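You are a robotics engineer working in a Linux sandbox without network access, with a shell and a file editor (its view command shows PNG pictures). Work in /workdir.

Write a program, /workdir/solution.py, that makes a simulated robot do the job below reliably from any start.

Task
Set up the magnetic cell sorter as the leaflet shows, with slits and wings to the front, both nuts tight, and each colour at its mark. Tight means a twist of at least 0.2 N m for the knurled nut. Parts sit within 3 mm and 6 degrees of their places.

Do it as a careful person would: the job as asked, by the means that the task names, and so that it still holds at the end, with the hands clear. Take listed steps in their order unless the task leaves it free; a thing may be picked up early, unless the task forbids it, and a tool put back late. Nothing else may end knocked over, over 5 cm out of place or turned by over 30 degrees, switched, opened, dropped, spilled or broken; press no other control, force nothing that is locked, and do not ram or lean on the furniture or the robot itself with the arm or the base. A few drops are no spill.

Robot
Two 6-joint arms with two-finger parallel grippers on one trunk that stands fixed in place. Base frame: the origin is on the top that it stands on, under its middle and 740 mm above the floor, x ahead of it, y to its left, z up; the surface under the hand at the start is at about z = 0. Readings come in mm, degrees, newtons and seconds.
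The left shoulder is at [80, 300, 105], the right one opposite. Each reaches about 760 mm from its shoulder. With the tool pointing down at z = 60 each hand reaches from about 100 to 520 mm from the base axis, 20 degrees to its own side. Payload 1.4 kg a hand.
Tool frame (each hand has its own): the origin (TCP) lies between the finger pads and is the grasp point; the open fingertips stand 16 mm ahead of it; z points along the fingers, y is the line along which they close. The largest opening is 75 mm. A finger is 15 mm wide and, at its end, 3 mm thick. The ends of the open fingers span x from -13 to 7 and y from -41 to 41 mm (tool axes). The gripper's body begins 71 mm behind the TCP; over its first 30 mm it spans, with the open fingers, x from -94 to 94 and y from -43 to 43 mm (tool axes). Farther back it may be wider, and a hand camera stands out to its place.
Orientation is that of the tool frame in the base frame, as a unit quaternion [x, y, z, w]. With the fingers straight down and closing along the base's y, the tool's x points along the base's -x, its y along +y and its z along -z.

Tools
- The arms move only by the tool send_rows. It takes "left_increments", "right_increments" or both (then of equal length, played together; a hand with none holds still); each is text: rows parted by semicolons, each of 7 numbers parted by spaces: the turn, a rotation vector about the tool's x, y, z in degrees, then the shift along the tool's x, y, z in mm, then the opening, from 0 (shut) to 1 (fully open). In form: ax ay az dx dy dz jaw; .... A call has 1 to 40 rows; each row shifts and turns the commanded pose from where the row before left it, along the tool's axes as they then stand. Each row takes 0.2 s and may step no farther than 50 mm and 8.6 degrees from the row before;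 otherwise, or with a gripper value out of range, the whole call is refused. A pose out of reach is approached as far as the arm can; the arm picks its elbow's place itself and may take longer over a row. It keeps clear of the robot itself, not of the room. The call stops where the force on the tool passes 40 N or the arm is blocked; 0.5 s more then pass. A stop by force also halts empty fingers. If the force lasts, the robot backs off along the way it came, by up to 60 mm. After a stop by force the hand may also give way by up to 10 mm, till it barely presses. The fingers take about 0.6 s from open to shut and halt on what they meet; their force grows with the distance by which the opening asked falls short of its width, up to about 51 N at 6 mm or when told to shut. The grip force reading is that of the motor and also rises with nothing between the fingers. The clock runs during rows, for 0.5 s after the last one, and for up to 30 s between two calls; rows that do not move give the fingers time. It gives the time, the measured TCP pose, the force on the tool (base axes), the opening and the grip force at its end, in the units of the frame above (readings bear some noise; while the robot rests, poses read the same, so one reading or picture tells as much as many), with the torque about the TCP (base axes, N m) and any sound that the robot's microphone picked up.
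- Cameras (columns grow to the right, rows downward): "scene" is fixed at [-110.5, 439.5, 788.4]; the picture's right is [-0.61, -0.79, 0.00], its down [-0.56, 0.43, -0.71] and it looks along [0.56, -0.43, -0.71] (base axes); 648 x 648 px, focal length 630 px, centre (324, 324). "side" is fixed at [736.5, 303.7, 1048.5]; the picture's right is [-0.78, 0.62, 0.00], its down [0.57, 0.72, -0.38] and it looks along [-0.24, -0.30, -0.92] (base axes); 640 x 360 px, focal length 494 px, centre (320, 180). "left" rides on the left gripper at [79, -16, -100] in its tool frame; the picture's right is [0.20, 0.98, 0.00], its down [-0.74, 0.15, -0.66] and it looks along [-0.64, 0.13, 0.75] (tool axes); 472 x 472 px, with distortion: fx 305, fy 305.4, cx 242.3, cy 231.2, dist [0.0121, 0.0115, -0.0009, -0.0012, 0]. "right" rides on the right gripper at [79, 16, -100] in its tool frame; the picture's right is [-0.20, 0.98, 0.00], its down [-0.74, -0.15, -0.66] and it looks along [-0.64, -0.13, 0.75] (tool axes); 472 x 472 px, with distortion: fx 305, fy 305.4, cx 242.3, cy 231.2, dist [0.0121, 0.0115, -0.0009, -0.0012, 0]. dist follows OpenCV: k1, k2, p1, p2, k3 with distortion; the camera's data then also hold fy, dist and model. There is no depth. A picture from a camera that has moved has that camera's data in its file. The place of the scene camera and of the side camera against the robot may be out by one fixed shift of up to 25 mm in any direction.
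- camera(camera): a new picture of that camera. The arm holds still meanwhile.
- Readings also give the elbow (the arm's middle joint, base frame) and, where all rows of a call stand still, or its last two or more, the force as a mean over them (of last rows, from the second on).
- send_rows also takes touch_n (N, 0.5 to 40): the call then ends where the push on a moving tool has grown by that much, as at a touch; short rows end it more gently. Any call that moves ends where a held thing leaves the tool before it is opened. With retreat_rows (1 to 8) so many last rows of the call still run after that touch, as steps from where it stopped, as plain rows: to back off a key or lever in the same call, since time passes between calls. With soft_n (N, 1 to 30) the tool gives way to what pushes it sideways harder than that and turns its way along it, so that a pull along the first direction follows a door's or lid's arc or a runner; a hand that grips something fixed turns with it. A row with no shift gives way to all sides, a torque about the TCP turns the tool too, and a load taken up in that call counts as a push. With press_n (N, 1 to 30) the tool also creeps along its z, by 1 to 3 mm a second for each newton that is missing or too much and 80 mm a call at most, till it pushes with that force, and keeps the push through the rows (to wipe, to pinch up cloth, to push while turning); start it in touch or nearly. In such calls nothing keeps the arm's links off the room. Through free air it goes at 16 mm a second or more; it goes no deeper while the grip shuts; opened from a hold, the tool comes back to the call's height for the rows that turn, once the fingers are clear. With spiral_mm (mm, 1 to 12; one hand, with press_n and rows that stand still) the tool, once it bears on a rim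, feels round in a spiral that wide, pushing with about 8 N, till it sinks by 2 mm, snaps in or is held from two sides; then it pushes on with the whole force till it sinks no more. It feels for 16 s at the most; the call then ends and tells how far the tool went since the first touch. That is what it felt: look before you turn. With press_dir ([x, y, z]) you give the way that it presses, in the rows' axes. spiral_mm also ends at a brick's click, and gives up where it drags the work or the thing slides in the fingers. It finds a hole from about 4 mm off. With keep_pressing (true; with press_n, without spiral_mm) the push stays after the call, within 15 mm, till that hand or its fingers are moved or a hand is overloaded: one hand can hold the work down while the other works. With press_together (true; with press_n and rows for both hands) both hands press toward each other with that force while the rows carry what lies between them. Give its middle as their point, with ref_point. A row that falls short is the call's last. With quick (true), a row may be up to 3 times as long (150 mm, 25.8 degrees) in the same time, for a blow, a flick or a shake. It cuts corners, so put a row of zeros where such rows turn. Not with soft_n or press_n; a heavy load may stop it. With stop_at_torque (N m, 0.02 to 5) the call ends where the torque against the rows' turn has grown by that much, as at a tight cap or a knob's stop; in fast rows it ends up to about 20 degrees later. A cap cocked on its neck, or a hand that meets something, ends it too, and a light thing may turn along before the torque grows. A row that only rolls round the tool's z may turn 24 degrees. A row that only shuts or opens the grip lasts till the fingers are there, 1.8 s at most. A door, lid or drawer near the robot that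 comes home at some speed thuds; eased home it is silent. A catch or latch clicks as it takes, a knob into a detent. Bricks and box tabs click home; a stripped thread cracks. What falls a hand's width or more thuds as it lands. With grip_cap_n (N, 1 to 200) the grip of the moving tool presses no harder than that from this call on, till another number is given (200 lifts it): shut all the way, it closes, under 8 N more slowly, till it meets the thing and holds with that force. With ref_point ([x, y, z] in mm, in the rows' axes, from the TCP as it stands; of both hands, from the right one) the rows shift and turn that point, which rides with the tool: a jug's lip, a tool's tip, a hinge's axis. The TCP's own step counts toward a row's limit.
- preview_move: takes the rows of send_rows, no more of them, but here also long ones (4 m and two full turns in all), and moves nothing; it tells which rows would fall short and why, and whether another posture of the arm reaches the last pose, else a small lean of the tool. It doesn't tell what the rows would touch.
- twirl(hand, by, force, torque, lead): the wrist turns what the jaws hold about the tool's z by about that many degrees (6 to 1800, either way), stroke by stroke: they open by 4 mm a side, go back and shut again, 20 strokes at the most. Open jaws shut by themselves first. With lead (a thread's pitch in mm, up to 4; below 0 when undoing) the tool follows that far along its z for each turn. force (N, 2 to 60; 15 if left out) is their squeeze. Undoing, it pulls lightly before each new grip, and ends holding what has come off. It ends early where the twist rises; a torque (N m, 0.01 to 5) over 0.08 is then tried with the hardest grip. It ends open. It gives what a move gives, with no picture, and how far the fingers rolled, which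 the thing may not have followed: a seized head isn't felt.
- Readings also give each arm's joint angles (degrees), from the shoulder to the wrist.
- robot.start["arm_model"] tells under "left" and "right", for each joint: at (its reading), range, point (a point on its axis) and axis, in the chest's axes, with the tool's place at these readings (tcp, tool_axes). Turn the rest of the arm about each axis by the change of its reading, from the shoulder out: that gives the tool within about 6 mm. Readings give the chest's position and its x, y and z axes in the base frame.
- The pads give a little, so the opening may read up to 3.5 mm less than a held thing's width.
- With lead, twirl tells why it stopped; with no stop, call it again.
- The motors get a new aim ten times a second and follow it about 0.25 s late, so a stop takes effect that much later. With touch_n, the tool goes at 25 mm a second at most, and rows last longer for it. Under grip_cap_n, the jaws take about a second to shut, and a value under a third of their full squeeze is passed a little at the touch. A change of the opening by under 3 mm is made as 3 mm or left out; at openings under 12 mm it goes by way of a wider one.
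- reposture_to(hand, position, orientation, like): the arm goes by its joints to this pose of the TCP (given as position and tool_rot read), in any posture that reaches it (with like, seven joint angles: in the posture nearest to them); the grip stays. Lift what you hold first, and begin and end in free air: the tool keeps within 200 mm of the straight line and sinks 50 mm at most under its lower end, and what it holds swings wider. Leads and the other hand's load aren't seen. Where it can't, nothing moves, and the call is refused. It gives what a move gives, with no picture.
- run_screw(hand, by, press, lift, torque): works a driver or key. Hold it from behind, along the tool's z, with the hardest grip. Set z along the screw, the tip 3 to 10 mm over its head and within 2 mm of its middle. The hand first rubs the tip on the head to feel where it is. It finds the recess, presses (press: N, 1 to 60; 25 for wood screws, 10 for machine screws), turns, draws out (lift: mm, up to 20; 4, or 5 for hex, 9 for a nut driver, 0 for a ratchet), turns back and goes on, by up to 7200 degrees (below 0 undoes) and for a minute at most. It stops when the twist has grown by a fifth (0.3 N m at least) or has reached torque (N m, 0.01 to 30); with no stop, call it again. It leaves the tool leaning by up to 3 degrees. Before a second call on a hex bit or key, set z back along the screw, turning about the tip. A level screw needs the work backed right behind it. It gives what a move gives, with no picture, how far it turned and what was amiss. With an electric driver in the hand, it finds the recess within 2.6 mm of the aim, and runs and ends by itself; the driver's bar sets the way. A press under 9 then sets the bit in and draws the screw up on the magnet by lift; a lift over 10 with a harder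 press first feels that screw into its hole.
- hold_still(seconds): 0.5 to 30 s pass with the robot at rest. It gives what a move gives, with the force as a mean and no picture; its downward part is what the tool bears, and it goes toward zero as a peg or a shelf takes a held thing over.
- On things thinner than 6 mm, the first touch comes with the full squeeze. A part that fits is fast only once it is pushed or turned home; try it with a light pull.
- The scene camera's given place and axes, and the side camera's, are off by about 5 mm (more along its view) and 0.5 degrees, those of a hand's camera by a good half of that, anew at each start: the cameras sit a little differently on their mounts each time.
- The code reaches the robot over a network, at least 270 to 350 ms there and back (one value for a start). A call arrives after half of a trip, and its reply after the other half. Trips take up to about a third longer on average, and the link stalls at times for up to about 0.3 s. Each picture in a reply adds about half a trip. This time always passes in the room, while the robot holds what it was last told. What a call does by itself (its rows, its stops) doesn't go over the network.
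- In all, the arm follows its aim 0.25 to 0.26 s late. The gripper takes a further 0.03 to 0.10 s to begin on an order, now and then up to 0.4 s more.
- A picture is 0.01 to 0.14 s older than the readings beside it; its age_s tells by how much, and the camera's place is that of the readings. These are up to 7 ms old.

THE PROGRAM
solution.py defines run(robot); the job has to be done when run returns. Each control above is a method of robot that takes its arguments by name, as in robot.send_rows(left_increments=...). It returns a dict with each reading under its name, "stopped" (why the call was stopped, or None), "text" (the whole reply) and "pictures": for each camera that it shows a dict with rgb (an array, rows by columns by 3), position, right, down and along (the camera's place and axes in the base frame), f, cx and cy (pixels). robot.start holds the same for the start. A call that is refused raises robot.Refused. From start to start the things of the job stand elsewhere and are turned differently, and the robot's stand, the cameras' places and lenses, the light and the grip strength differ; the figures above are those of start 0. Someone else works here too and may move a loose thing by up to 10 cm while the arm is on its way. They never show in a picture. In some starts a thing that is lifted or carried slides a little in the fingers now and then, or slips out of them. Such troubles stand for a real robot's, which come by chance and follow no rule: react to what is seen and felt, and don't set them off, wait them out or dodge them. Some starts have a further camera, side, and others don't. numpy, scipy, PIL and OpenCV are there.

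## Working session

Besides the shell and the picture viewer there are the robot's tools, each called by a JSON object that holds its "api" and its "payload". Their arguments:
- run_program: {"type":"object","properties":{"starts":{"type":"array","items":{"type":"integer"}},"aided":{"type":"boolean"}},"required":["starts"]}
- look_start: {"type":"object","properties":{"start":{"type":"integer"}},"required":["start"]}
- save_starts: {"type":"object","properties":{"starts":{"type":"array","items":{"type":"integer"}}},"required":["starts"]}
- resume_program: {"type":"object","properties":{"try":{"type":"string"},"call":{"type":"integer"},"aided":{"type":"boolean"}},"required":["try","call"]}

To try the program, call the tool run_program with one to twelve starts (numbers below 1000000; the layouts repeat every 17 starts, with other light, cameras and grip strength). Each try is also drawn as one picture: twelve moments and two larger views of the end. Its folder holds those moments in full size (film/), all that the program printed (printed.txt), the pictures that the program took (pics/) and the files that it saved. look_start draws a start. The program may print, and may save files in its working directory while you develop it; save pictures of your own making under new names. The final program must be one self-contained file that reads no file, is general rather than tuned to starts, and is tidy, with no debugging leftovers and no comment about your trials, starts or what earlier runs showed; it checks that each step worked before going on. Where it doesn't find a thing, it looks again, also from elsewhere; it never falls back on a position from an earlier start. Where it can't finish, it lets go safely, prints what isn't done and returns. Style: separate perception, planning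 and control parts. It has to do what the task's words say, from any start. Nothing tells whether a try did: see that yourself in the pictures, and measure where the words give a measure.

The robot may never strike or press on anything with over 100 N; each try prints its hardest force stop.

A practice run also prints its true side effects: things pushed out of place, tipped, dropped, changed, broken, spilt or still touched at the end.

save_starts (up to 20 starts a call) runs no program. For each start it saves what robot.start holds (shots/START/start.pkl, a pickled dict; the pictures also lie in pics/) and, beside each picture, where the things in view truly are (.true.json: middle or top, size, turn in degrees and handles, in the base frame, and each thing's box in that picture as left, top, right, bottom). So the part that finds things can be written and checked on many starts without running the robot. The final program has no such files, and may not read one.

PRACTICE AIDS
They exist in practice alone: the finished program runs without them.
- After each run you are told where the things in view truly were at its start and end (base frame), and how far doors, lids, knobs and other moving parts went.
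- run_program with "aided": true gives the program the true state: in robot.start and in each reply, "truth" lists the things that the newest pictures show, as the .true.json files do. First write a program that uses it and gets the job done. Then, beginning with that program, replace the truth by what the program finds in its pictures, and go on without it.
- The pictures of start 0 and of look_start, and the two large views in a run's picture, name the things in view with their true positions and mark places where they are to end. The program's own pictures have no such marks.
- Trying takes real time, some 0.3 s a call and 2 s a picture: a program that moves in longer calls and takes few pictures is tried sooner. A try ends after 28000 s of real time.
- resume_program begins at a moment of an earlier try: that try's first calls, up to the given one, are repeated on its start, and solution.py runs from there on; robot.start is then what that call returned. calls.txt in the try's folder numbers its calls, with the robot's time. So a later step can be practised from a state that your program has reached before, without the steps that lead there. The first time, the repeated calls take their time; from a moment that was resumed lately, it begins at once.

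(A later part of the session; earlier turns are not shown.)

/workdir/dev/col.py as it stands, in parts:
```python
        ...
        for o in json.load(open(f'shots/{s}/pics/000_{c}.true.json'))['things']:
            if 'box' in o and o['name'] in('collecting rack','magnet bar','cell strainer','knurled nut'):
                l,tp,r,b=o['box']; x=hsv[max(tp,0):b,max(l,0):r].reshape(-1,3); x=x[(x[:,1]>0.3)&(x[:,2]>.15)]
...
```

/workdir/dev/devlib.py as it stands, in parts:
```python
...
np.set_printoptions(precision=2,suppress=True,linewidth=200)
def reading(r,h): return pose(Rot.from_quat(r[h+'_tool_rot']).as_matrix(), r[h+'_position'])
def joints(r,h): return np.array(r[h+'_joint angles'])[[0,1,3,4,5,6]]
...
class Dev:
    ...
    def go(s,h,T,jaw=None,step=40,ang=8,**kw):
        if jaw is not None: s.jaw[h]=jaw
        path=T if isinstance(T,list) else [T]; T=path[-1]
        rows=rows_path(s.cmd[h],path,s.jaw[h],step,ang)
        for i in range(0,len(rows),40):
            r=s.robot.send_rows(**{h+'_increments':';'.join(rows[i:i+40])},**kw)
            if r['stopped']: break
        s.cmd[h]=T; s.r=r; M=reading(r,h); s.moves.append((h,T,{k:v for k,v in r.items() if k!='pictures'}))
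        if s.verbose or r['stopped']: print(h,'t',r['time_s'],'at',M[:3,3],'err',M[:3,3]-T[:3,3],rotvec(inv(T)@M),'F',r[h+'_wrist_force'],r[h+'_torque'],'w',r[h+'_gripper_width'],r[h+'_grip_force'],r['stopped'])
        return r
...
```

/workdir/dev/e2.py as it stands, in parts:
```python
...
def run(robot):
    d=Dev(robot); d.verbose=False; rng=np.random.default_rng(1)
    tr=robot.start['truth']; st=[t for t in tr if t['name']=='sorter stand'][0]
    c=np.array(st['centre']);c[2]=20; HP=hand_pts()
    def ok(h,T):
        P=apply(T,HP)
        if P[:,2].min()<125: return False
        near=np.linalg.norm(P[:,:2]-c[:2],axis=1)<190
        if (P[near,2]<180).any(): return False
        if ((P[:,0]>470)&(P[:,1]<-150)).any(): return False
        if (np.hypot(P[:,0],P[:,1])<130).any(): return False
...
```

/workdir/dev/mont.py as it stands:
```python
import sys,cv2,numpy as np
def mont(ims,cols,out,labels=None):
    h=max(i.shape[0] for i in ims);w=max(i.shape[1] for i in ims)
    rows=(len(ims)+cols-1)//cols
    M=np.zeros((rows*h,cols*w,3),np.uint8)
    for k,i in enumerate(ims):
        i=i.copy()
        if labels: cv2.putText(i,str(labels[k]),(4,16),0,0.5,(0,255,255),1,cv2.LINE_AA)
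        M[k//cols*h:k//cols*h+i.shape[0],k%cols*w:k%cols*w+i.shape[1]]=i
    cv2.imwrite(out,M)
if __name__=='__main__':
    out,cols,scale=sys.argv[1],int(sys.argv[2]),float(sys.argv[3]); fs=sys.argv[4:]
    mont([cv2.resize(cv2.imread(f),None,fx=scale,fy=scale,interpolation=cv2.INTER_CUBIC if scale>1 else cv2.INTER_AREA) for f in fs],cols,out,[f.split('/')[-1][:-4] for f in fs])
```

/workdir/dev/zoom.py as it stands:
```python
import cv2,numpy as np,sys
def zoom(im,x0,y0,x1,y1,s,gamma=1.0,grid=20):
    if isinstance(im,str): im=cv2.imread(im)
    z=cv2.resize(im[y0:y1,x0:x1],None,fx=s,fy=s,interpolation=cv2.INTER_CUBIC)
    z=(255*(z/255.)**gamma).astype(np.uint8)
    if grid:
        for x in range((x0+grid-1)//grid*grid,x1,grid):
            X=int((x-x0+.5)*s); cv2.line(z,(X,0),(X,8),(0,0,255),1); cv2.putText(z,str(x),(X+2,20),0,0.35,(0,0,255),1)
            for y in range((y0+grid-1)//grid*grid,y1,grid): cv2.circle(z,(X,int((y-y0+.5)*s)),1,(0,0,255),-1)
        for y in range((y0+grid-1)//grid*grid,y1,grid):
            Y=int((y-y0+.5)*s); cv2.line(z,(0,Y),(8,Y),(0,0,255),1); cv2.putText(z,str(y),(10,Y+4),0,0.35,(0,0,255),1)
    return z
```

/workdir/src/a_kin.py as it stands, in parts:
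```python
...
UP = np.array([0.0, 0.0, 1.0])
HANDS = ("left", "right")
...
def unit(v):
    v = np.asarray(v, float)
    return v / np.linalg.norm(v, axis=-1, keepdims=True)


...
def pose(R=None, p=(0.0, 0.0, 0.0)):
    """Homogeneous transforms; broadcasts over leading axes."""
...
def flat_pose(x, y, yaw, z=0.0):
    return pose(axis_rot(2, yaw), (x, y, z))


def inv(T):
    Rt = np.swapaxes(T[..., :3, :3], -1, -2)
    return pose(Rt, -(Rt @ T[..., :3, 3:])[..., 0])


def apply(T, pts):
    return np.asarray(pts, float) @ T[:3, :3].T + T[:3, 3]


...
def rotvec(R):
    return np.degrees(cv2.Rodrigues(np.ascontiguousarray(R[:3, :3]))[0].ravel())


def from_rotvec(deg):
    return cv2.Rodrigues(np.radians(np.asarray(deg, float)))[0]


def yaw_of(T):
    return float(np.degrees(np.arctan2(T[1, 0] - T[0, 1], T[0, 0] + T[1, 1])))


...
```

View /workdir/v/a.png

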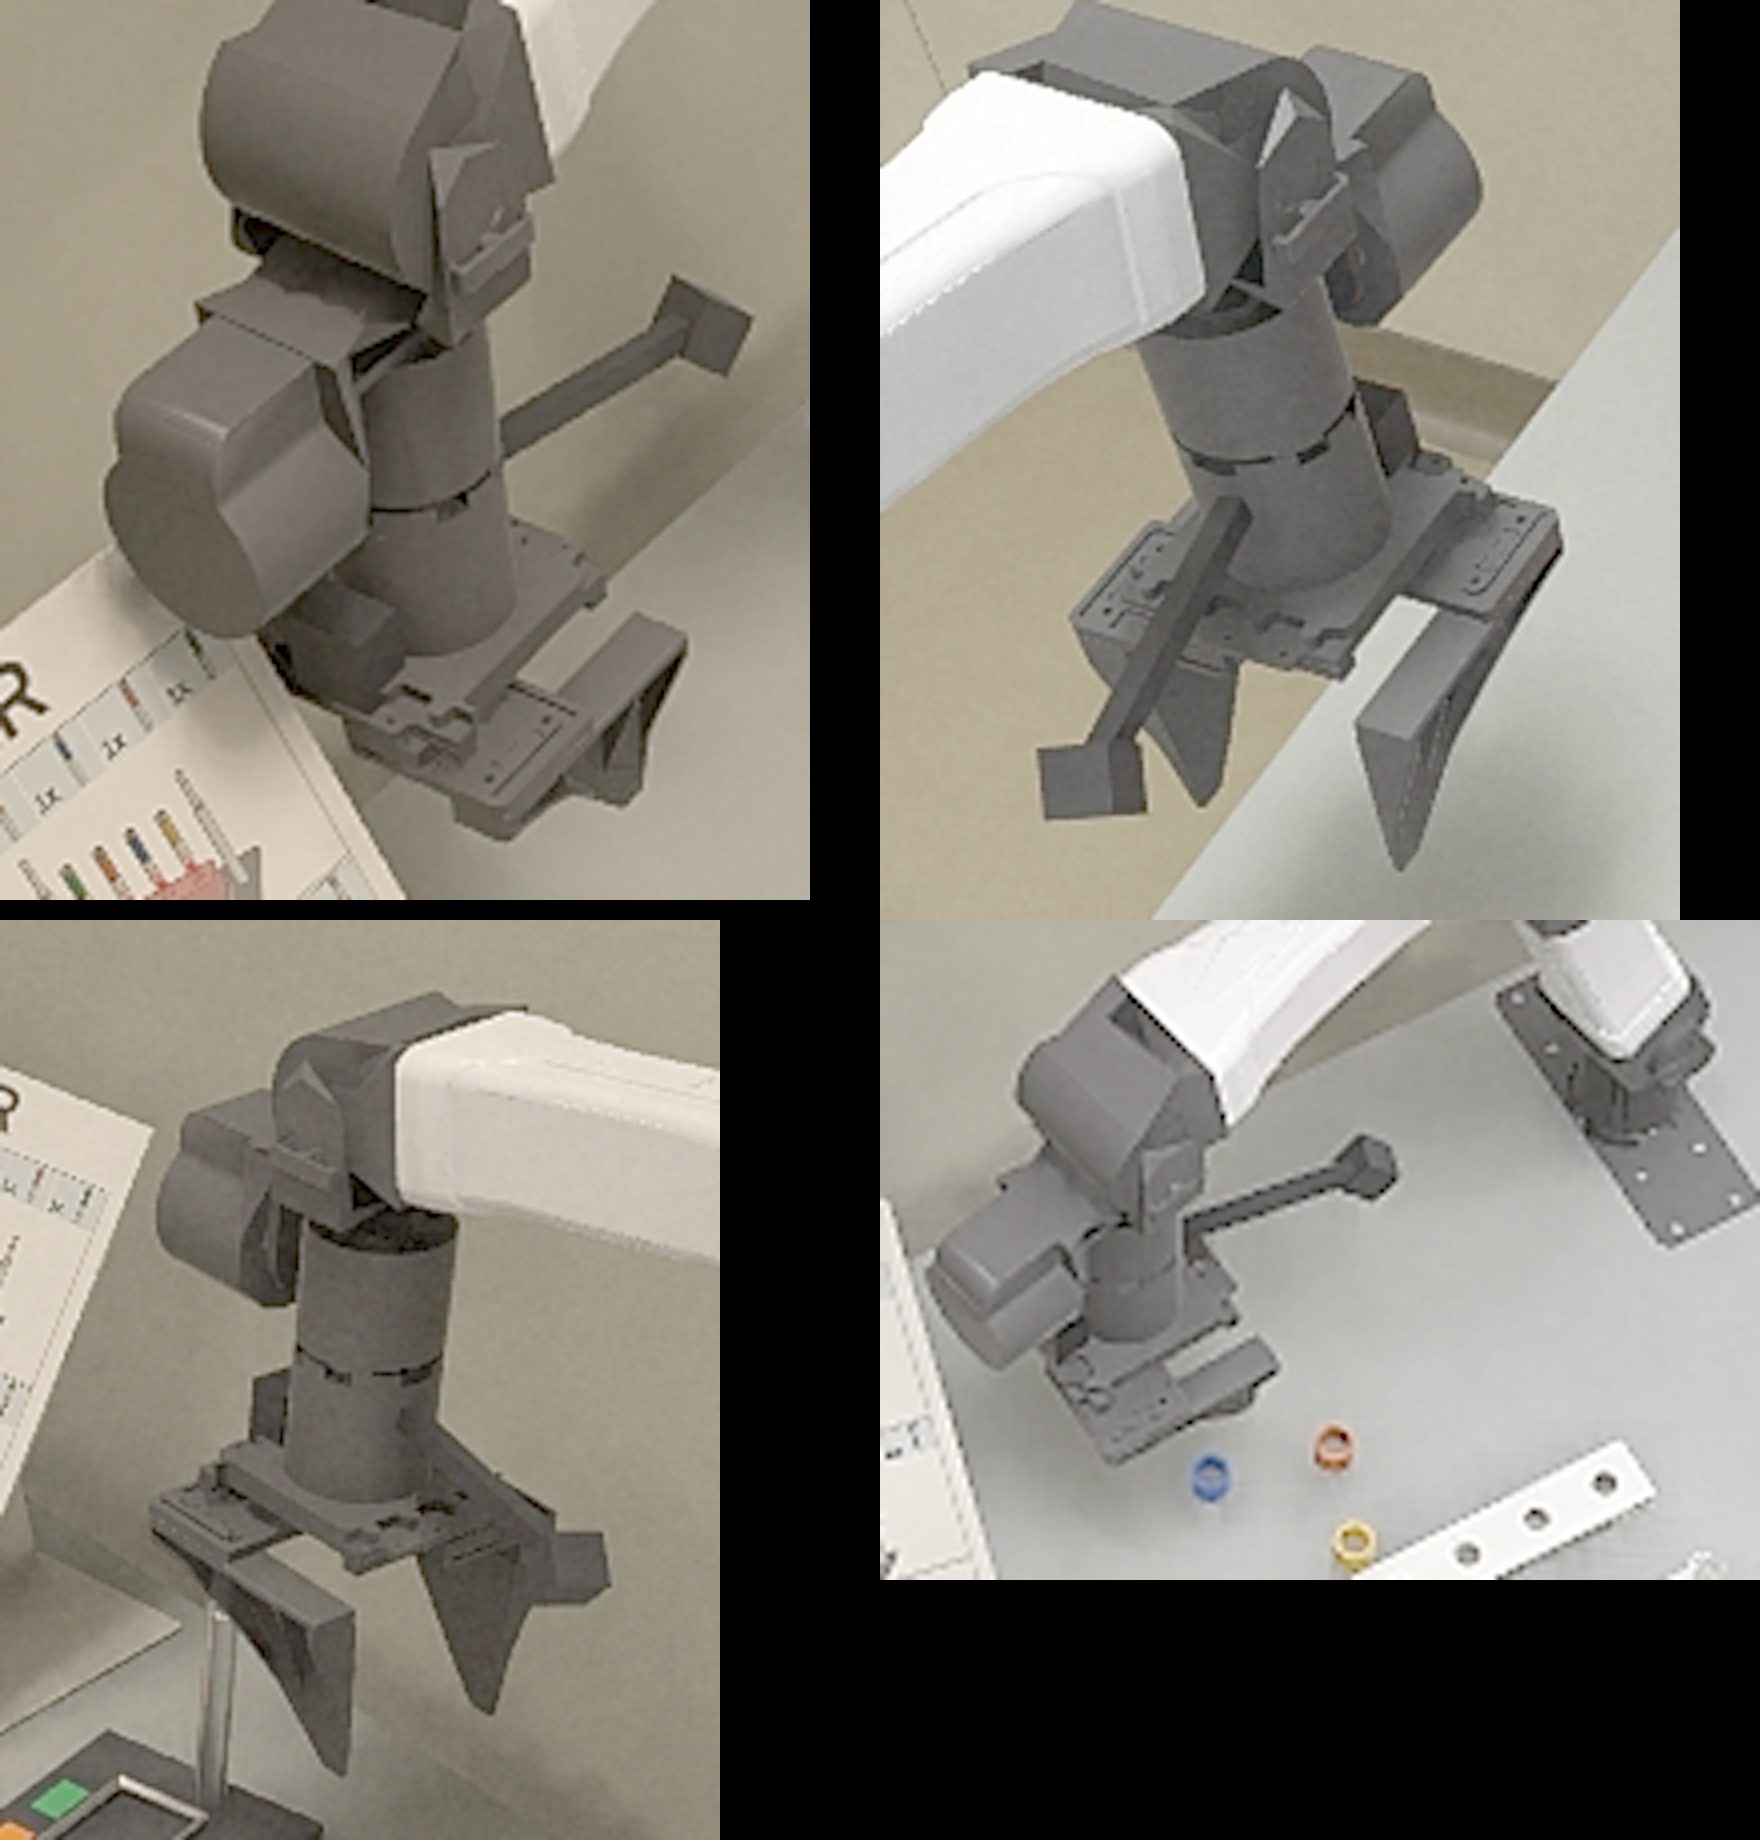

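```bash
cd /workdir; cat > src/b_shape.py <<'E'


# ------------------------------------------------------------ shape models

TONES = {
    "red": (1.0, -0.5, -0.5), "purple": (0.3, -1.0, 0.7), "green": (-0.6, 1.0, -0.4),
    "blue": (-0.9, -0.1, 1.0), "orange": (1.0, -0.1, -0.9), "yellow": (0.6, 0.4, -1.0),
    "brass": (0.7, 0.3, -1.0), "dark": (-0.33, -0.34, -0.33), "light": (0.33, 0.34, 0.33),
    "any": (0.0, 0.0, 0.0),
}


class Shape:
    """Solids for hiding and clearance, and the outlines that a camera sees of them.

    An outline point is a row of: place, tangent, outward direction, tone of the inner side, weight.
    """

    STEP = 2.5

    def __init__(self):
        self.boxes, self.drums, self.cones = [], [], []
        self.points, self.front, self.back = np.zeros((0, 13)), np.zeros((0, 3)), np.zeros((0, 3))

    def _add(self, P, along, out, tone, weight, front, back):
        n = len(P)
        full = lambda v: np.broadcast_to(np.asarray(v, float), (n, 3))
        rows = np.hstack([P, full(along), full(out), full(TONES[tone]), np.full((n, 1), weight)])
        self.points = np.vstack([self.points, rows])
        self.front = np.vstack([self.front, full(front)])
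        self.back = np.vstack([self.back, full(back)])

    def line(self, a, b, out, tone, front=(0, 0, 0), back=(0, 0, 0), weight=1.0, trim=1.2):
        """An edge that shows while the face `front` looks at the camera and the face `back` does not."""
        a, b = np.array(a, float), np.array(b, float)
        length = np.linalg.norm(b - a)
        s = np.linspace(trim, length - trim, max(2, int(length / self.STEP)))[:, None]
        self._add(a + s * (b - a) / length, (b - a) / length, out, tone, weight, front, back)

    def patch(self, lo, hi, z, tone, weight=1.0, sides="xXyY"):
        (x0, y0), (x1, y1) = lo, hi
        for side, a, b, out in (("y", (x0, y0), (x1, y0), (0, -1, 0)), ("Y", (x0, y1), (x1, y1), (0, 1, 0)),
                                ("x", (x0, y0), (x0, y1), (-1, 0, 0)), ("X", (x1, y0), (x1, y1), (1, 0, 0))):
            if side in sides:
                self.line((*a, z), (*b, z), out, tone, front=UP, weight=weight)

    def ring(self, x, y, z, r, tone, weight=1.0, front=UP, back=None, out=None):
        """A level circle; `front`, `back` and `out` may be "wall" for the outward radial direction."""
        a = np.linspace(0, 2 * np.pi, max(12, int(4 * np.pi * r / self.STEP)), endpoint=False)
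        radial = np.stack([np.cos(a), np.sin(a), 0 * a], 1)
        pick = lambda v, default: radial if isinstance(v, str) else default if v is None else v
        self._add(radial * r + (x, y, z), np.cross(UP, radial), pick(out, radial), tone, weight,
                  pick(front, (0, 0, 0)), pick(back, (0, 0, 0)))

    def box(self, lo, hi, tone=None, weight=1.0, foot=1.0, trim=1.2):
        ends = np.array([lo, hi], float)
        self.boxes.append(ends)
        if tone is None:
            return
        for k in range(3):
            i, j = (k + 1) % 3, (k + 2) % 3
            for si in (0, 1):
                for sj in (0, 1):
                    a, b = ends.copy()
                    a[i] = b[i] = ends[si, i]
                    a[j] = b[j] = ends[sj, j]
                    ni, nj = np.eye(3)[i] * (2 * si - 1), np.eye(3)[j] * (2 * sj - 1)
                    w = weight * (foot if min(ni[2], nj[2]) < 0 else 1.0)
                    if w > 0:
                        self.line(a, b, ni + nj, tone, ni, nj, w, trim)
                        self.line(a, b, ni + nj, tone, nj, ni, w, trim)

    def drum(self, x, y, z0, z1, r, tone=None, weight=1.0, top=1.0, foot=1.0):
        """An upright cylinder."""
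        self.drums.append((x, y, z0, z1, r))
        if tone is None:
            return
        self.cones.append((x, y, z0, z1, r, TONES[tone], weight))
        for z, face, w in ((z1, UP, top), (z0, -UP, foot)):
            if w > 0:
                self.ring(x, y, z, r, tone, weight * w, front=face, back="wall")
                self.ring(x, y, z, r, tone, weight * w, front="wall", back=face, out=face)

    def outline(self, eye):
        """The outline points that face a camera at `eye`, in the shape's frame."""
        view = eye - self.points[:, :3]
        dist = np.linalg.norm(view, axis=1)
        shown = ((view * self.front).sum(1) > 0.06 * dist) | ~self.front.any(1)
        rows = [self.points[shown & ((view * self.back).sum(1) <= 0)]]
        for x, y, z0, z1, r, tone, weight in self.cones:
            d = np.hypot(eye[0] - x, eye[1] - y)
            if d < 2 * r:
                continue
            z = np.linspace(z0 + 1, z1 - 1, max(3, int((z1 - z0) / self.STEP)))
            for side in (-1, 1):
                a = np.arctan2(eye[1] - y, eye[0] - x) + side * np.arccos(r / d)
                out = np.array([np.cos(a), np.sin(a), 0.0])
                row = np.tile([x + r * out[0], y + r * out[1], 0, *UP, *out, *tone, weight], (len(z), 1))
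                row[:, 2] = z
                rows.append(row)
        return np.vstack(rows)

    def hides(self, eye, P, grow=0.0):
        """Which of the points lie behind the shape's solids, seen from `eye`."""
        d = P - eye
        d = np.where(np.abs(d) < 1e-9, 1e-9, d)
        hidden = np.zeros(len(P), bool)
        for lo, hi in self.boxes:
            t0, t1 = (lo - grow - eye) / d, (hi + grow - eye) / d
            near, far = np.minimum(t0, t1).max(1), np.maximum(t0, t1).min(1)
            hidden |= (near < far) & (near < 1) & (far > 0)
        a = d[:, 0] ** 2 + d[:, 1] ** 2
        for x, y, z0, z1, r in self.drums:
            b = (d[:, 0] * (x - eye[0]) + d[:, 1] * (y - eye[1])) / a
            q = b * b - ((x - eye[0]) ** 2 + (y - eye[1]) ** 2 - (r + grow) ** 2) / a
            half = np.sqrt(np.maximum(q, 0))
            t0, t1 = (z0 - grow - eye[2]) / d[:, 2], (z1 + grow - eye[2]) / d[:, 2]
            near, far = np.maximum(b - half, np.minimum(t0, t1)), np.minimum(b + half, np.maximum(t0, t1))
            hidden |= (q > 0) & (near < far) & (near < 1) & (far > 0)
        return hidden

    def distance(self, P):
        """Distance of points from the solids, negative inside."""
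        best = np.full(P.shape[:-1], np.inf)
        for lo, hi in self.boxes:
            q = np.maximum(lo - P, P - hi)
            best = np.minimum(best, np.sqrt((np.maximum(q, 0) ** 2).sum(-1)) + np.minimum(q.max(-1), 0))
        for x, y, z0, z1, r in self.drums:
            a, b = np.hypot(P[..., 0] - x, P[..., 1] - y) - r, np.maximum(z0 - P[..., 2], P[..., 2] - z1)
            best = np.minimum(best, np.hypot(np.maximum(a, 0), np.maximum(b, 0)) + np.minimum(np.maximum(a, b), 0))
        return best
E
cat > src/d_picture.py <<'E'


# ---------------------------------------------------- perception: pictures

HUES = {"red": (-12, 10), "orange": (11, 31), "yellow": (33, 58), "brass": (33, 52),
        "green": (95, 165), "blue": (200, 238), "purple": (248, 290)}


class Picture:
    """An undistorted, white-balanced picture with the camera's stated pose."""

    def __init__(self, name, data):
        self.name = name
        self.f = np.array([data["f"], data.get("fy", data["f"])], float)
        self.c = np.array([data["cx"], data["cy"]], float) - 0.5
        axes = np.stack([data["right"], data["down"], data["along"]], 1)
        self.stated = pose(Rot.from_matrix(axes).as_matrix(), data["position"])
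        rgb = np.asarray(data["rgb"], np.float32)
        self.size = np.array(rgb.shape[1::-1])
        if data.get("dist") is not None:
            K = np.array([[self.f[0], 0, self.c[0]], [0, self.f[1], self.c[1]], [0, 0, 1]])
            maps = cv2.initUndistortRectifyMap(K, np.asarray(data["dist"], float), None, K,
                                               rgb.shape[1::-1], cv2.CV_32FC1)
            rgb = cv2.remap(rgb, *maps, cv2.INTER_CUBIC, borderMode=cv2.BORDER_REPLICATE)
        self.rgb = rgb
        self.blocked = np.zeros(rgb.shape[:2], np.uint8)
        self._hsv = None

    def project(self, X):
        """Pixels of points given in the camera's frame."""
        return self.c + self.f * X[..., :2] / np.maximum(X[..., 2:], 1e-3)

    def rays(self, uv):
        n = (np.asarray(uv, float) - self.c) / self.f
        return np.concatenate([n, np.ones_like(n[..., :1])], -1)

    def sees(self, X, border=5):
        uv = self.project(X)
        ok = (X[..., 2] > 20) & (uv >= border).all(-1) & (uv <= self.size - 1 - border).all(-1)
        at = np.where(ok[..., None], uv, 0).round().astype(int)
        return ok & (self.blocked[at[..., 1], at[..., 0]] == 0)

    def sample(self, uv, image=None):
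        """Colours at an array (rows, columns, 2) of pixels."""
        uv = np.asarray(uv, np.float32)
        return cv2.remap(self.rgb if image is None else image, uv[..., 0], uv[..., 1], cv2.INTER_LINEAR,
                         borderMode=cv2.BORDER_REPLICATE)

    def block(self, hulls, grow):
        """Mark the convex hulls of point sets (camera frame) as covered by the robot."""
        for X in hulls:
            X = X[X[:, 2] > 8]
            if len(X) > 2:
                hull = cv2.convexHull(np.clip(self.project(X), -5000, 5000).astype(np.int32))
                cv2.fillConvexPoly(self.blocked, hull, 1)
                cv2.polylines(self.blocked, [hull], True, 1, 2 * grow + 1)

    def table_colour(self, T):
        """The colour of the bare table top, or None where too little of it shows."""
        grid = np.mgrid[60:800:8, -280:260:8, 0:1].reshape(3, -1).T
        X = apply(inv(T), grid)
        X = X[self.sees(X)]
        if len(X) < 60:
            return None
        rgb = self.sample(self.project(X)[None])[0]
        top = rgb.max(1)
        rgb = rgb[(top > 75) & (top < 240) & (rgb.min(1) > 0.62 * top)]
        return np.median(rgb, 0) if len(rgb) > 40 else None

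    def balance(self, grey):
        self.rgb = (self.rgb * (grey.mean() / grey)).astype(np.float32)
        self._hsv = None

    def mask(self, colour, least=0.3):
        if self._hsv is None:
            self._hsv = cv2.cvtColor(cv2.GaussianBlur(np.maximum(self.rgb, 0), (0, 0), 0.6), cv2.COLOR_RGB2HSV)
        hue, sat, val = np.moveaxis(self._hsv, -1, 0)
        lo, hi = HUES[colour]
        return ((hue - lo) % 360 < hi - lo) & (sat > least) & (sat * val > 16)

    def blobs(self, colour, least=0.3, area=6):
        """Pixel lists of the connected patches of a colour."""
        n, labels, stats, _ = cv2.connectedComponentsWithStats(self.mask(colour, least).astype(np.uint8))
        found = []
        for k in np.flatnonzero(stats[1:, 4] >= area) + 1:
            x, y, w, h = stats[k, :4]
            found.append(np.argwhere(labels[y:y + h, x:x + w] == k)[:, ::-1] + (x, y))
        return found

    def normals(self, X, along, out):
        """Pixels and outward picture normals of outline points given in the camera's frame."""
        uv = self.project(X)
        t = self.project(X + 0.5 * along) - uv
        t /= np.linalg.norm(t, axis=1, keepdims=True) + 1e-9
        n = np.stack([t[:, 1], -t[:, 0]], 1)
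        return uv, n * np.where(((self.project(X + 0.5 * out) - uv) * n).sum(1) < 0, -1, 1)[:, None]

    def steps(self, uv, n, tone, reach):
        """Strength of the expected step in colour at each half pixel along the normals."""
        s = np.arange(-reach - 2, reach + 2.01, 0.5)
        line = uv[:, None] + s[None, :, None] * n[:, None]
        t = np.stack([-n[:, 1], n[:, 0]], 1)[:, None]
        rgb = sum(self.sample(line + k * t) for k in (-1.0, 0.0, 1.0)) / 3
        drop = sum(w * (rgb[:, 4 - k:len(s) - 4 - k] - rgb[:, 4 + k:len(s) - 4 + k])
                   for k, w in ((1, 0.35), (2, 0.45), (3, 0.2)))
        strength = np.where(tone.any(1)[:, None], (drop * tone[:, None]).sum(-1), np.abs(drop).mean(-1))
        return s[4:-4], strength

    def edges(self, uv, n, tone, reach):
        """Offset along each normal of the best matching edge, and a weight from 0 to 1."""
        s, strength = self.steps(uv, n, tone, reach)
        inner = strength[:, 1:-1]
        peak = (inner >= strength[:, :-2]) & (inner > strength[:, 2:]) & (inner > 0)
        score = np.where(peak, np.sqrt(np.abs(inner)) * np.exp(-0.5 * (s[1:-1] / (0.8 * reach)) ** 2), 0)
        k, i = score.argmax(1) + 1, np.arange(len(uv))
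        a, b, c = strength[i, k - 1], strength[i, k], strength[i, k + 1]
        offset = s[k] + 0.25 * np.clip((a - c) / np.minimum(a - 2 * b + c, -1e-6), -1, 1)
        return offset, np.where(score.max(1) > 0, np.clip((b - 3.0) / 9.0, 0, 1), 0)
E
cat > dev/cal_common.py <<'E'
import sys,pickle,json
for f in ['a_kin','b_shape','d_picture']: exec(open(f'/workdir/src/{f}.py').read())
exec(open('/workdir/dev/devlib.py').read())
sys.path.insert(0,'/workdir/dev')
from mont import mont
from zoom import zoom
def twist(v): return pose(from_rotvec(v[3:]),v[:3])
def untwist(T): return np.r_[T[:3,3],rotvec(T)]
def finger_hulls(w):
    F=np.array([(8,0,15),(-3,0,15),(8,3,15),(-3,3,15),(9,7,-15),(-20,7,-15)],float)
    G=np.array([(9,0,-15),(-20,0,-15),(9,7,-15),(-20,7,-15),(11,24,-56),(11,24,-73),(11,0,-73),(-62,0,-70),(-62,24,-70)],float)
    H=[(P+(0,w/2,0))*(1,s,1) for s in(-1,1) for P in (F,G)]
    H.append(np.array([(x,y,z) for x in(-90,12) for y in(-36+w/2,24+w/2) for z in(-67,-78)],float))
    H.append(np.array([(x,y,z) for x in(-90,0) for y in(-75,75) for z in(-72,-140)],float))
    return H
def load_pic(e):
    p=Picture(e['cam'],e['pic'])
    if e['cam'] in HANDS:
        M=inv(reading(e['state'],e['cam']))@p.stated
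        p.block([apply(inv(M),H) for H in finger_hulls(e['state'][e['cam']+'_gripper_width'])],7)
    g=p.table_colour(p.stated)
    if g is not None: p.balance(g)
    return p
def visible(p,C,objs,k):
    sh,T=objs[k]; A=inv(C)@T; eye=inv(A)[:3,3]
    o=sh.outline(eye); X=apply(A,o[:,:3]); ok=p.sees(X)
    ok&=~sh.hides(eye,o[:,:3],-0.4)
    for j,(s2,T2) in enumerate(objs):
        if j!=k: ok&=~s2.hides(apply(inv(T2),C[:3,3]),apply(inv(T2)@T,o[:,:3]),1.0)
    return o,ok
def match(p,C,objs,k,reach):
    o,ok=visible(p,C,objs,k); A=inv(C)@objs[k][1]; idx=np.flatnonzero(ok); o=o[ok]
    if len(o)==0: return idx,o,np.zeros((0,2)),np.zeros((0,2)),np.zeros(0)
    uv,n=p.normals(apply(A,o[:,:3]),o[:,3:6]@A[:3,:3].T,o[:,6:9]@A[:3,:3].T)
    off,w=p.edges(uv,n,o[:,9:12],reach)
    return idx,o,uv+n*off[:,None],n,w*o[:,12]
def jac(p,X,n):
    g=np.c_[n*p.f/X[:,2:],-(n*p.f*X[:,:2]).sum(1)/X[:,2]**2]
    return np.c_[g,np.radians(np.cross(X,g))]
def fit_cam(p,C,objs,use,reaches=(6,4,3,2,2),prior=(10,3)):
    for reach in reaches:
        ms=[match(p,C,objs,k,reach) for k in use]
        P=np.vstack([apply(objs[k][1],m[1][:,:3]) for k,m in zip(use,ms)]);uv=np.vstack([m[2] for m in ms]);n=np.vstack([m[3] for m in ms]);w=np.concatenate([m[4] for m in ms])
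        for it in range(4):
            X=apply(inv(C),P); r=((uv-p.project(X))*n).sum(1); J=jac(p,X,n); ww=w/(1+(r/(0.25*reach))**2)
            H=J.T@(J*ww[:,None])+np.diag(np.repeat(1/np.array(prior,float)**2,3))
            C=C@inv(twist(np.linalg.solve(H,J.T@(ww*r))))
    return C,H,np.sqrt((ww*r*r).sum()/max(ww.sum(),1e-9)),(w*(abs(r)<1)).sum()/max(1,sum(m[1][:,12].sum() for m in ms))
def draw(p,C,objs,s=3,crop=None,gamma=0.8):
    im=np.clip(p.rgb[...,::-1],0,255).astype(np.uint8)
    x0,y0,x1,y1=crop or (0,0,*p.size)
    z=zoom(im,x0,y0,x1,y1,s,gamma,0)
    for k in range(len(objs)):
        o,ok=visible(p,C,objs,k)
        for u in p.project(apply(inv(C)@objs[k][1],o[ok,:3])):
            cv2.circle(z,tuple(((u-(x0,y0)+.5)*s*16-8).astype(int)),14,(255,255,0),-1,cv2.LINE_AA,4)
    return z
E
cat > dev/cal1.py <<'E'
exec(open('/workdir/dev/cal_common.py').read())
D=dict(bz=10,pitch=40.5,mw=12.5,my0=-50.4,my1=-36,px=100,py=9,pr=8,sh=108,pr2=4.5,fx=85,fy0=-28.5,fy1=19,fz=14)
def stand(D):
    s=Shape(); g=type('D',(),D)
    s.box((-118,-57.5,0),(118,57.5,g.bz),'dark',foot=0)
    for i,c in enumerate(['green','orange','blue','yellow']):
        x=(i-1.5)*g.pitch; s.patch((x-g.mw,g.my0),(x+g.mw,g.my1),g.bz+.2,c)
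    for sg in(-1,1):
        s.drum(sg*g.px,g.py,g.bz,g.sh,g.pr,'any',0.5,top=0,foot=0); s.drum(sg*g.px,g.py,g.sh,150,g.pr2,'any',.5,top=0,foot=0)
    s.box((-g.fx,g.fy0,g.bz),(g.fx,g.fy0+3,g.fz))
    return s
def coarse(p,C,T,D):
    # rotate the camera so that marks meet their blobs
    P=np.array([((i-1.5)*D['pitch'],(D['my0']+D['my1'])/2,10) for i in range(4)]);uv=p.project(apply(inv(C)@T,P))
    B=[np.array([b.mean(0) for b in p.blobs(c,0.25,10)]+[(9e3,9e3)]) for c in ['green','orange','blue','yellow']]
    best=(0,None)
    for i in range(4):
        for b in B[i]:
            d=b-uv[i]
            if np.linalg.norm(d)>60: continue
            e=[B[j][np.linalg.norm(B[j]-uv[j]-d,axis=1).argmin()] for j in range(4)];r=np.linalg.norm(e-uv-d,axis=1)
            sc=np.exp(-(r/6)**2).sum()
            if sc>best[0]: best=(sc,np.array(e),r<9)
    if best[0]<2: return None
    R=Rot.align_vectors(unit(apply(inv(C)@T,P))[best[2]],unit(p.rays(best[1]))[best[2]],weights=None)[0].as_matrix()
    return C@pose(R)
if __name__=='__main__':
  for run in ['004_start3','004_start8']:
    L=pickle.load(open(f'/workdir/runs/{run}/log.pkl','rb'));t=L['start']['truth'][0];T=flat_pose(*t['centre'][:2],t['yaw'])
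    ims=[];out=[]
    for e in L['log']:
        p=load_pic(e);C=coarse(p,p.stated,T,D)
        if C is None: print('miss');out.append(None);continue
        objs=[(stand(D),T)]
        C,H,rms,fr=fit_cam(p,C,objs,[0],(8,8,6,4,3,2,2))
        out.append(C)
        if len(ims)<6 and len(out)%7==0: ims.append(draw(p,C,objs,2,(60,0,420,280)))
        if len(out)%8==0: print(e['cam'],'%.2f %.2f'%(rms,fr),untwist(inv(p.stated)@C))
    pickle.dump(out,open(f'/workdir/runs/{run}/cams.pkl','wb'))
  mont(ims,3,'/workdir/v/a.png')
E
time python3 dev/cal1.py
```

```text
left 0.32 0.88 [-2.4  -8.61  2.35  0.79 -0.11 -1.07]
left 0.32 0.80 [ 0.2  -4.05  3.74  0.85  1.82  0.02]
left 0.31 0.82 [-1.04 -2.48 -2.11  1.1   1.68 -0.24]
side 0.22 0.86 [-18.73 -76.76 -21.05  -2.42   0.61  -0.26]
left 0.38 0.79 [-1.96 -7.54 10.93 -1.69  1.6   0.2 ]
right 0.37 0.85 [-8.83 -0.18 -4.27 -0.88  3.48 -2.83]
right 0.39 0.78 [-4.61  3.12 -2.75 -1.19  2.1  -3.67]
right 0.34 0.80 [-5.9   2.25 -5.52 -1.14  2.52 -4.  ]
right 0.33 0.79 [-6.45 -3.62 -4.53 -0.73  3.57 -2.41]
right 0.32 0.82 [-9.64 -2.69 -6.06 -0.06  3.46 -2.16]
scene 0.32 0.85 [-34.53  -7.55 -11.75  -0.06   0.66  -0.02]
left 0.34 0.84 [-7.3  -8.41 -6.37 -1.09  0.39  2.04]
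left 0.35 0.87 [-3.57  3.72 -5.18  0.24 -0.18  1.21]
left 0.27 0.86 [ 1.34 -3.83 -5.14 -0.54 -0.37  1.42]
side 0.38 0.89 [-20.93  22.88  -2.22   0.43   1.26   0.43]
left 0.20 0.73 [ 7.97 -0.2   0.96 -0.09 -1.55  0.56]
right 0.32 0.72 [-5.51 -6.64 -3.95 -0.04 -1.34 -1.43]
miss
right 0.29 0.89 [ -6.21   0.77 -17.79   2.61  -0.45   1.44]
right 0.27 0.85 [ -5.05   1.34 -17.92   2.59   0.93   2.03]
miss
right 0.45 0.74 [-6.48 -0.69  1.17 -0.8  -0.77 -0.96]
right 0.29 0.86 [ -3.35   0.68 -21.29   2.13   0.51   2.28]
scene 0.28 0.69 [ -2.81 -40.23 -27.73  -1.98  -0.     0.22]
real	0m7.362s
user	0m7.608s
sys	0m0.552s
```

View /workdir/v/a.png

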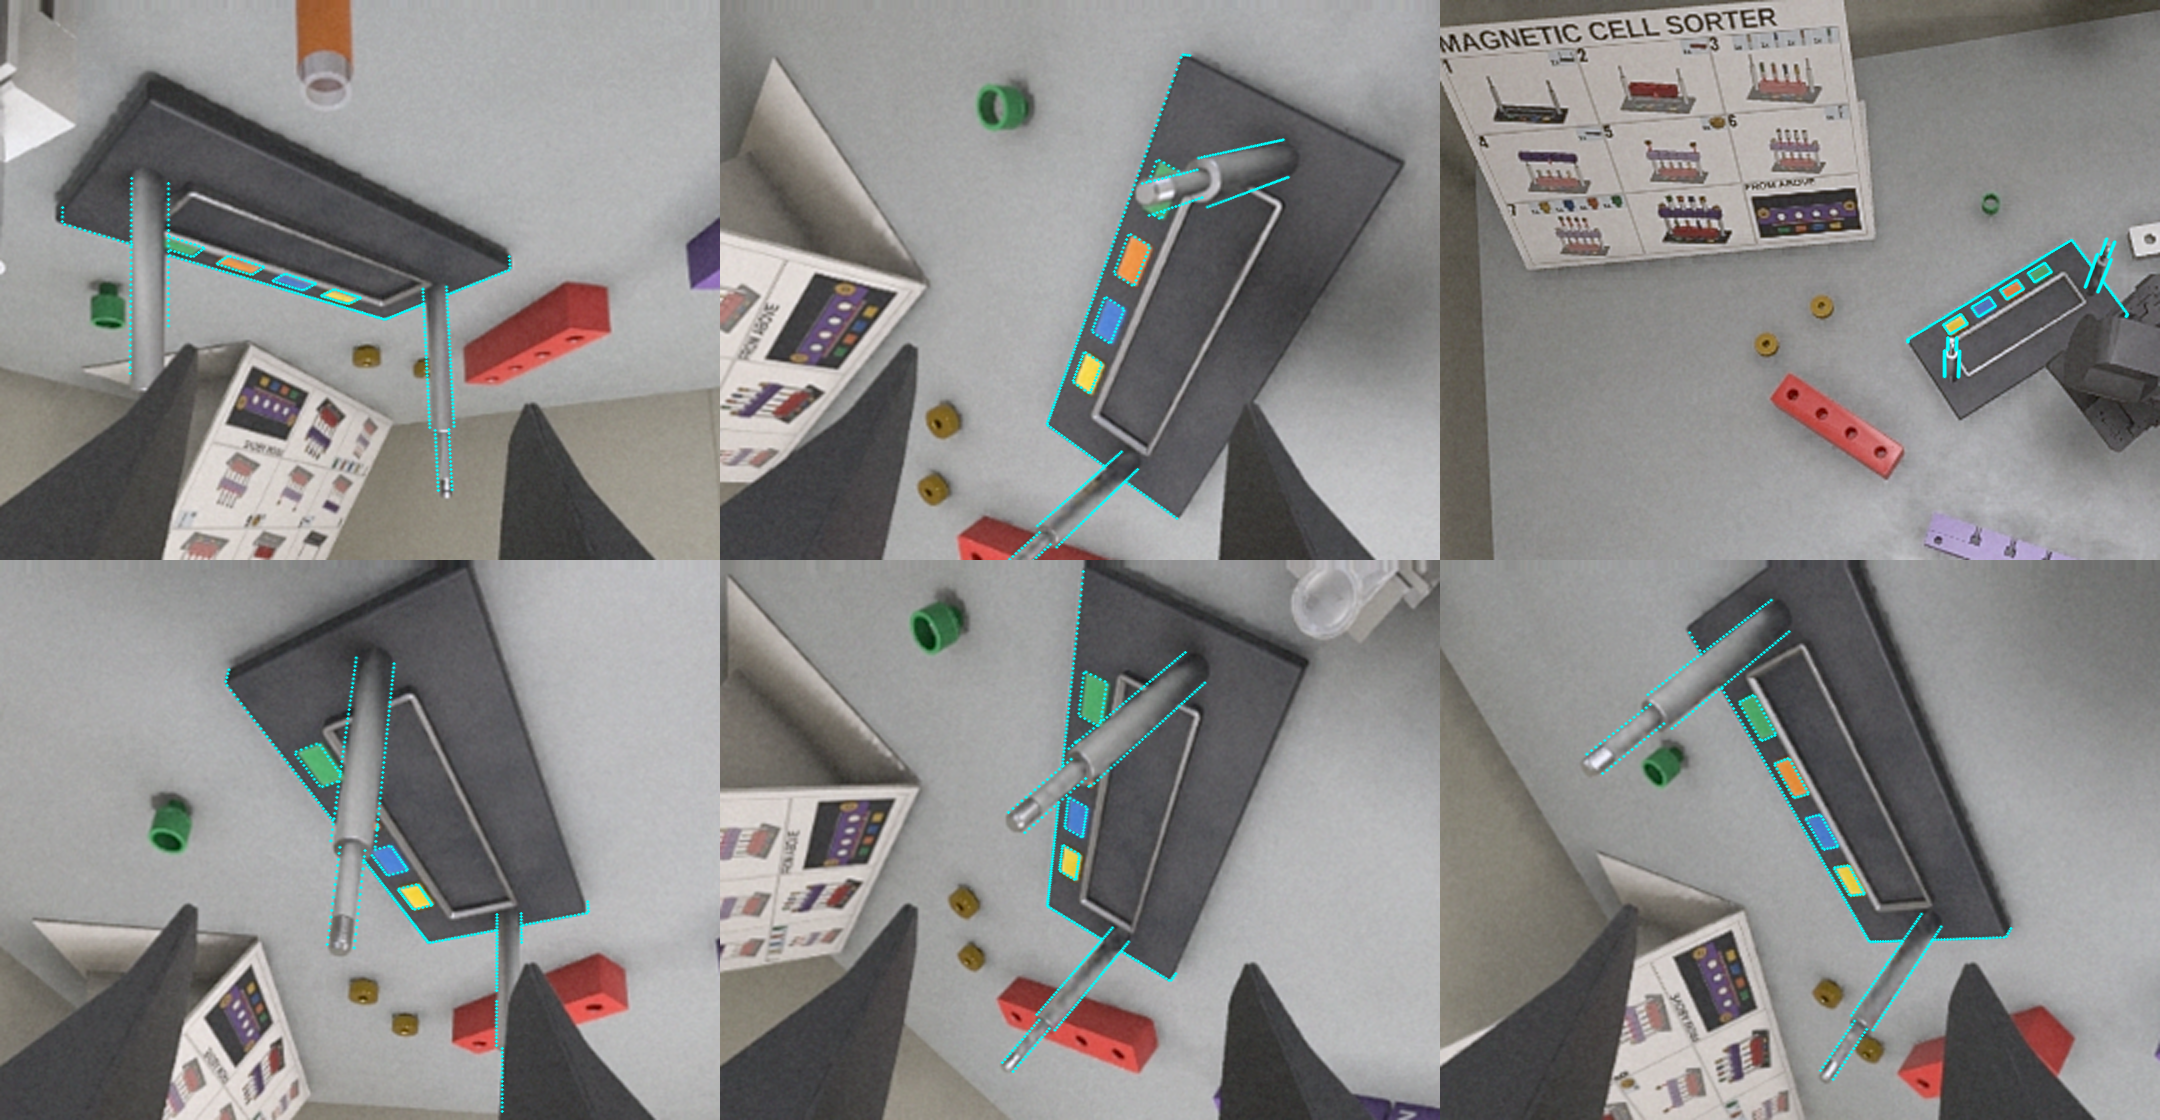

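```bash
cd /workdir; cat > dev/cal2.py <<'E'
exec(open('/workdir/dev/cal_common.py').read())
import scipy.sparse as sp
D=dict(bz=10.01,pitch=40.3,mw=12.4,my0=-50.4,my1=-36,px=100,py=9,pr=7.1,sh=108,pr2=4.1,fx=84.1,fy0=-28.5,fy1=19,fz=14,fw=3,hx=118.1,hy=57.6,
  rx=79.1,ry=19.1,rz=36,rp=40,rr=6.6,bx=112.1,by=18.1,bh=30.1,bpx=100,bpy=9,bpr=4.6,
  tr=6.2,t0=50.1,t1=73,sr=11.1,s0=12.1,s1=28,nr=13.1,nh=16.1,nhr=4)
FIX=['hx','sh']
def shapes(D):
    g=type('D',(),D);S={}
    s=S['sorter stand']=Shape()
    s.box((-g.hx,-g.hy,0),(g.hx,g.hy,g.bz),'dark',foot=0)
    for i,c in enumerate(['green','orange','blue','yellow']):
        x=(i-1.5)*g.pitch; s.patch((x-g.mw,g.my0),(x+g.mw,g.my1),g.bz+.2,c)
    for sg in(-1,1):
        s.drum(sg*g.px,g.py,g.bz,g.sh,g.pr,'any',0.5,top=0,foot=0); s.drum(sg*g.px,g.py,g.sh,149,g.pr2,'any',.5,top=0,foot=0)
    s.patch((-g.fx,g.fy0),(g.fx,g.fy1),g.fz,'light',.5)
    s.patch((-g.fx+g.fw,g.fy0+g.fw),(g.fx-g.fw,g.fy1-g.fw),g.fz,'dark',.5)
    s.box((-g.fx,g.fy0+.5,g.bz),(g.fx,g.fy0+2.5,g.fz-.5))
    s=S['collecting rack']=Shape(); s.box((-g.rx,-g.ry,0),(g.rx,g.ry,g.rz),'red',trim=3)
    for i in range(4): s.ring((i-1.5)*g.rp,0,g.rz,g.rr,'dark')
    s=S['magnet bar']=Shape(); s.box((-g.bx,-g.by,0),(g.bx,g.by,g.bh),'purple')
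    for i in(-1,1): s.ring(i*g.bpx,g.bpy,g.bh,g.bpr,'dark')
    for c in ['green','orange','blue','yellow']:
        s=S['collecting tube',c]=Shape(); s.drum(0,0,g.t0,g.t1,g.tr,c,top=0)
        s=S['cell strainer',c]=Shape(); s.drum(0,0,g.s0,g.s1,g.sr,c,foot=0.3)
    s=S['knurled nut']=Shape(); s.drum(0,0,0,g.nh,g.nr,'brass'); s.ring(0,0,g.nh,g.nhr,'dark')
    return S
def objects(truth,extra=[]):
    O=[];cnt={}
    for t in truth:
        n=t['name'];i=cnt[n]=cnt.get(n,-1)+1
        if n=='separation column' or t['tilt']: continue
        if n in('collecting tube','cell strainer'): n=(n,['green','orange','blue','yellow'][i])
        O.append([n,flat_pose(*t['centre'][:2],t['yaw'])])
    return O+extra
if __name__=='__main__':
    runs=[]
    for run,extra in [('004_start3',[['knurled nut',flat_pose(702,-77,0)]]),('004_start8',[['knurled nut',flat_pose(700,-73,0)]])]:
        L=pickle.load(open(f'/workdir/runs/{run}/log.pkl','rb'));cams=pickle.load(open(f'/workdir/runs/{run}/cams.pkl','rb'))
        V=[[load_pic(e),C,i] for i,(e,C) in enumerate(zip(L['log'],cams)) if C is not None and e['cam'] in HANDS]
        for v in V: v[0].rgb=v[0].rgb.astype(np.uint8)
        runs.append((run,objects(L['start']['truth']),V)); del L
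    names=[k for k in D if k not in FIX]
    for it,reach in enumerate([8,8,6,4,3,2.5,2,2,2]):
        S=shapes(D);Sd=[shapes({**D,k:D[k]+1e-3}) for k in names]
        col=len(names);blocks=[];prior=[1/(0.2 if it<2 else 2)**2]*col;pr=[0]*col;tot=[]
        for run,O,V in runs:
            oc=col;col+=3*len(O)
            for k in range(len(O)): prior+=[1e4,1e4,1e4] if k==0 else [.1,.1,.1]
            objs=[(S[n],T) for n,T in O]
            for v in V:
                p,C,_=v;cc=col;col+=6;prior+=[1e-2]*3+[.1]*3; u8=p.rgb;p.rgb=u8.astype(np.float32)
                for k,(n,T) in enumerate(O):
                    idx,o,uv,nn,w=match(p,C,objs,k,reach)
                    if len(o)<5: continue
                    A=inv(C)@T;X=apply(A,o[:,:3]);r=((uv-p.project(X))*nn).sum(1);J=jac(p,X,nn);ww=w/(1+(r/(.25*reach))**2)
                    g=J[:,:3]@A[:3,:3];eye=inv(A)[:3,3];o0=S[n].outline(eye);Jd=np.zeros((len(o),len(names)))
                    for j,s in enumerate(Sd):
                        o1=s[n].outline(eye)
                        if o1.shape==o0.shape: Jd[:,j]=(g*np.clip((o1-o0)[idx,:3]/1e-3,-3,3)).sum(1)
                    Jo=np.c_[g[:,:2],np.radians(np.cross(o[:,:3],g)[:,2])]
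                    JJ=np.c_[Jd,Jo,-J];ii=np.r_[np.arange(len(names)),oc+3*k+np.arange(3),cc+np.arange(6)]
                    blocks.append((ii,JJ.T@(JJ*ww[:,None]),JJ.T@(ww*r)));tot.append((ww.sum(),(ww*r*r).sum()))
                p.rgb=u8
        H=np.diag(np.array(prior,float));b=np.zeros(col)
        for ii,h,g in blocks: H[np.ix_(ii,ii)]+=h;b[ii]+=g
        x=np.linalg.solve(H,b);col=len(names)
        for k,d in zip(names,x): D[k]+=d
        for run,O,V in runs:
            for o in O: o[1]=o[1]@flat_pose(*x[col:col+3]);col+=3
            for v in V: v[1]=v[1]@twist(x[col:col+6]);col+=6
        tot=np.sum(tot,0);print(it,tot[0],np.sqrt(tot[1]/tot[0]))
    print({k:round(float(v),2) for k,v in D.items()})
    for run,O,V in runs:
        print([(n,T[:2,3].round(1).tolist(),round(yaw_of(T),1)) for n,T in O])
        pickle.dump((D,O,{v[2]:v[1] for v in V}),open(f'/workdir/runs/{run}/ba.pkl','wb'))
E
time python3 dev/cal2.py
```

```text
0 112216.26013610892 1.0158083975695809
1 125018.53790946805 0.6903753166863961
2 125601.629392962 0.507579984671065
3 120913.23435867898 0.39749392295368635
4 115221.3388298605 0.3435501745041256
5 111155.73829142093 0.314595965234246
6 104755.56053864917 0.28270014412715144
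7 105595.85402373108 0.2784593737480535
8 106244.56879051175 0.2760779133357839
{'bz': 10.91, 'pitch': 40.28, 'mw': 12.4, 'my0': -48.43, 'my1': -33.69, 'px': 98.73, 'py': 10.43, 'pr': 6.92, 'sh': 108.0, 'pr2': 3.91, 'fx': 84.32, 'fy0': -26.23, 'fy1': 21.36, 'fz': 17.05, 'fw': 3.94, 'hx': 118.1, 'hy': 57.13, 'rx': 78.79, 'ry': 19.01, 'rz': 34.27, 'rp': 40.2, 'rr': 6.42, 'bx': 112.18, 'by': 17.81, 'bh': 28.69, 'bpx': 98.69, 'bpy': 10.05, 'bpr': 4.24, 'tr': 6.01, 't0': 44.57, 't1': 73.0, 'sr': 10.77, 's0': 9.18, 's1': 26.44, 'nr': 11.49, 'nh': 14.4, 'nhr': 11.6}
[('sorter stand', [509.0, -5.0], 85.0), ('collecting rack', [517.7, 257.7], 178.6), ('magnet bar', [766.0, 37.4], 175.2), (('collecting tube', 'green'), [311.7, 85.9], -178.0), (('cell strainer', 'green'), [76.0, -50.0], 39.0), (('collecting tube', 'orange'), [400.3, 89.2], -178.0), (('cell strainer', 'orange'), [402.8, -139.4], 84.0), (('collecting tube', 'blue'), [267.3, 84.2], -178.0), (('cell strainer', 'blue'), [185.6, 135.2], -46.0), (('collecting tube', 'yellow'), [356.0, 87.6], -178.0), (('cell strainer', 'yellow'), [374.6, 161.9], 117.0), ('knurled nut', [639.4, -36.4], -171.0)]
[('sorter stand', [469.0, -7.0], 22.0), ('collecting rack', [695.3, 74.1], -44.0), ('magnet bar', [515.6, 262.5], -29.2), (('collecting tube', 'green'), [200.9, 102.0], -180.0), (('cell strainer', 'green'), [469.8, -165.9], 66.0), (('collecting tube', 'orange'), [289.8, 101.2], 180.0), (('cell strainer', 'orange'), [89.0, -161.0], -45.0), (('collecting tube', 'blue'), [173.8, 98.8], 180.0), (('cell strainer', 'blue'), [266.2, 272.1], -94.0), (('collecting tube', 'yellow'), [245.5, 101.3], -180.0), (('cell strainer', 'yellow'), [184.0, 50.9], 104.0), ('knurled nut', [765.9, -40.9], -179.0)]
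real	0m49.114s
user	1m35.119s
sys	0m0.399s
```

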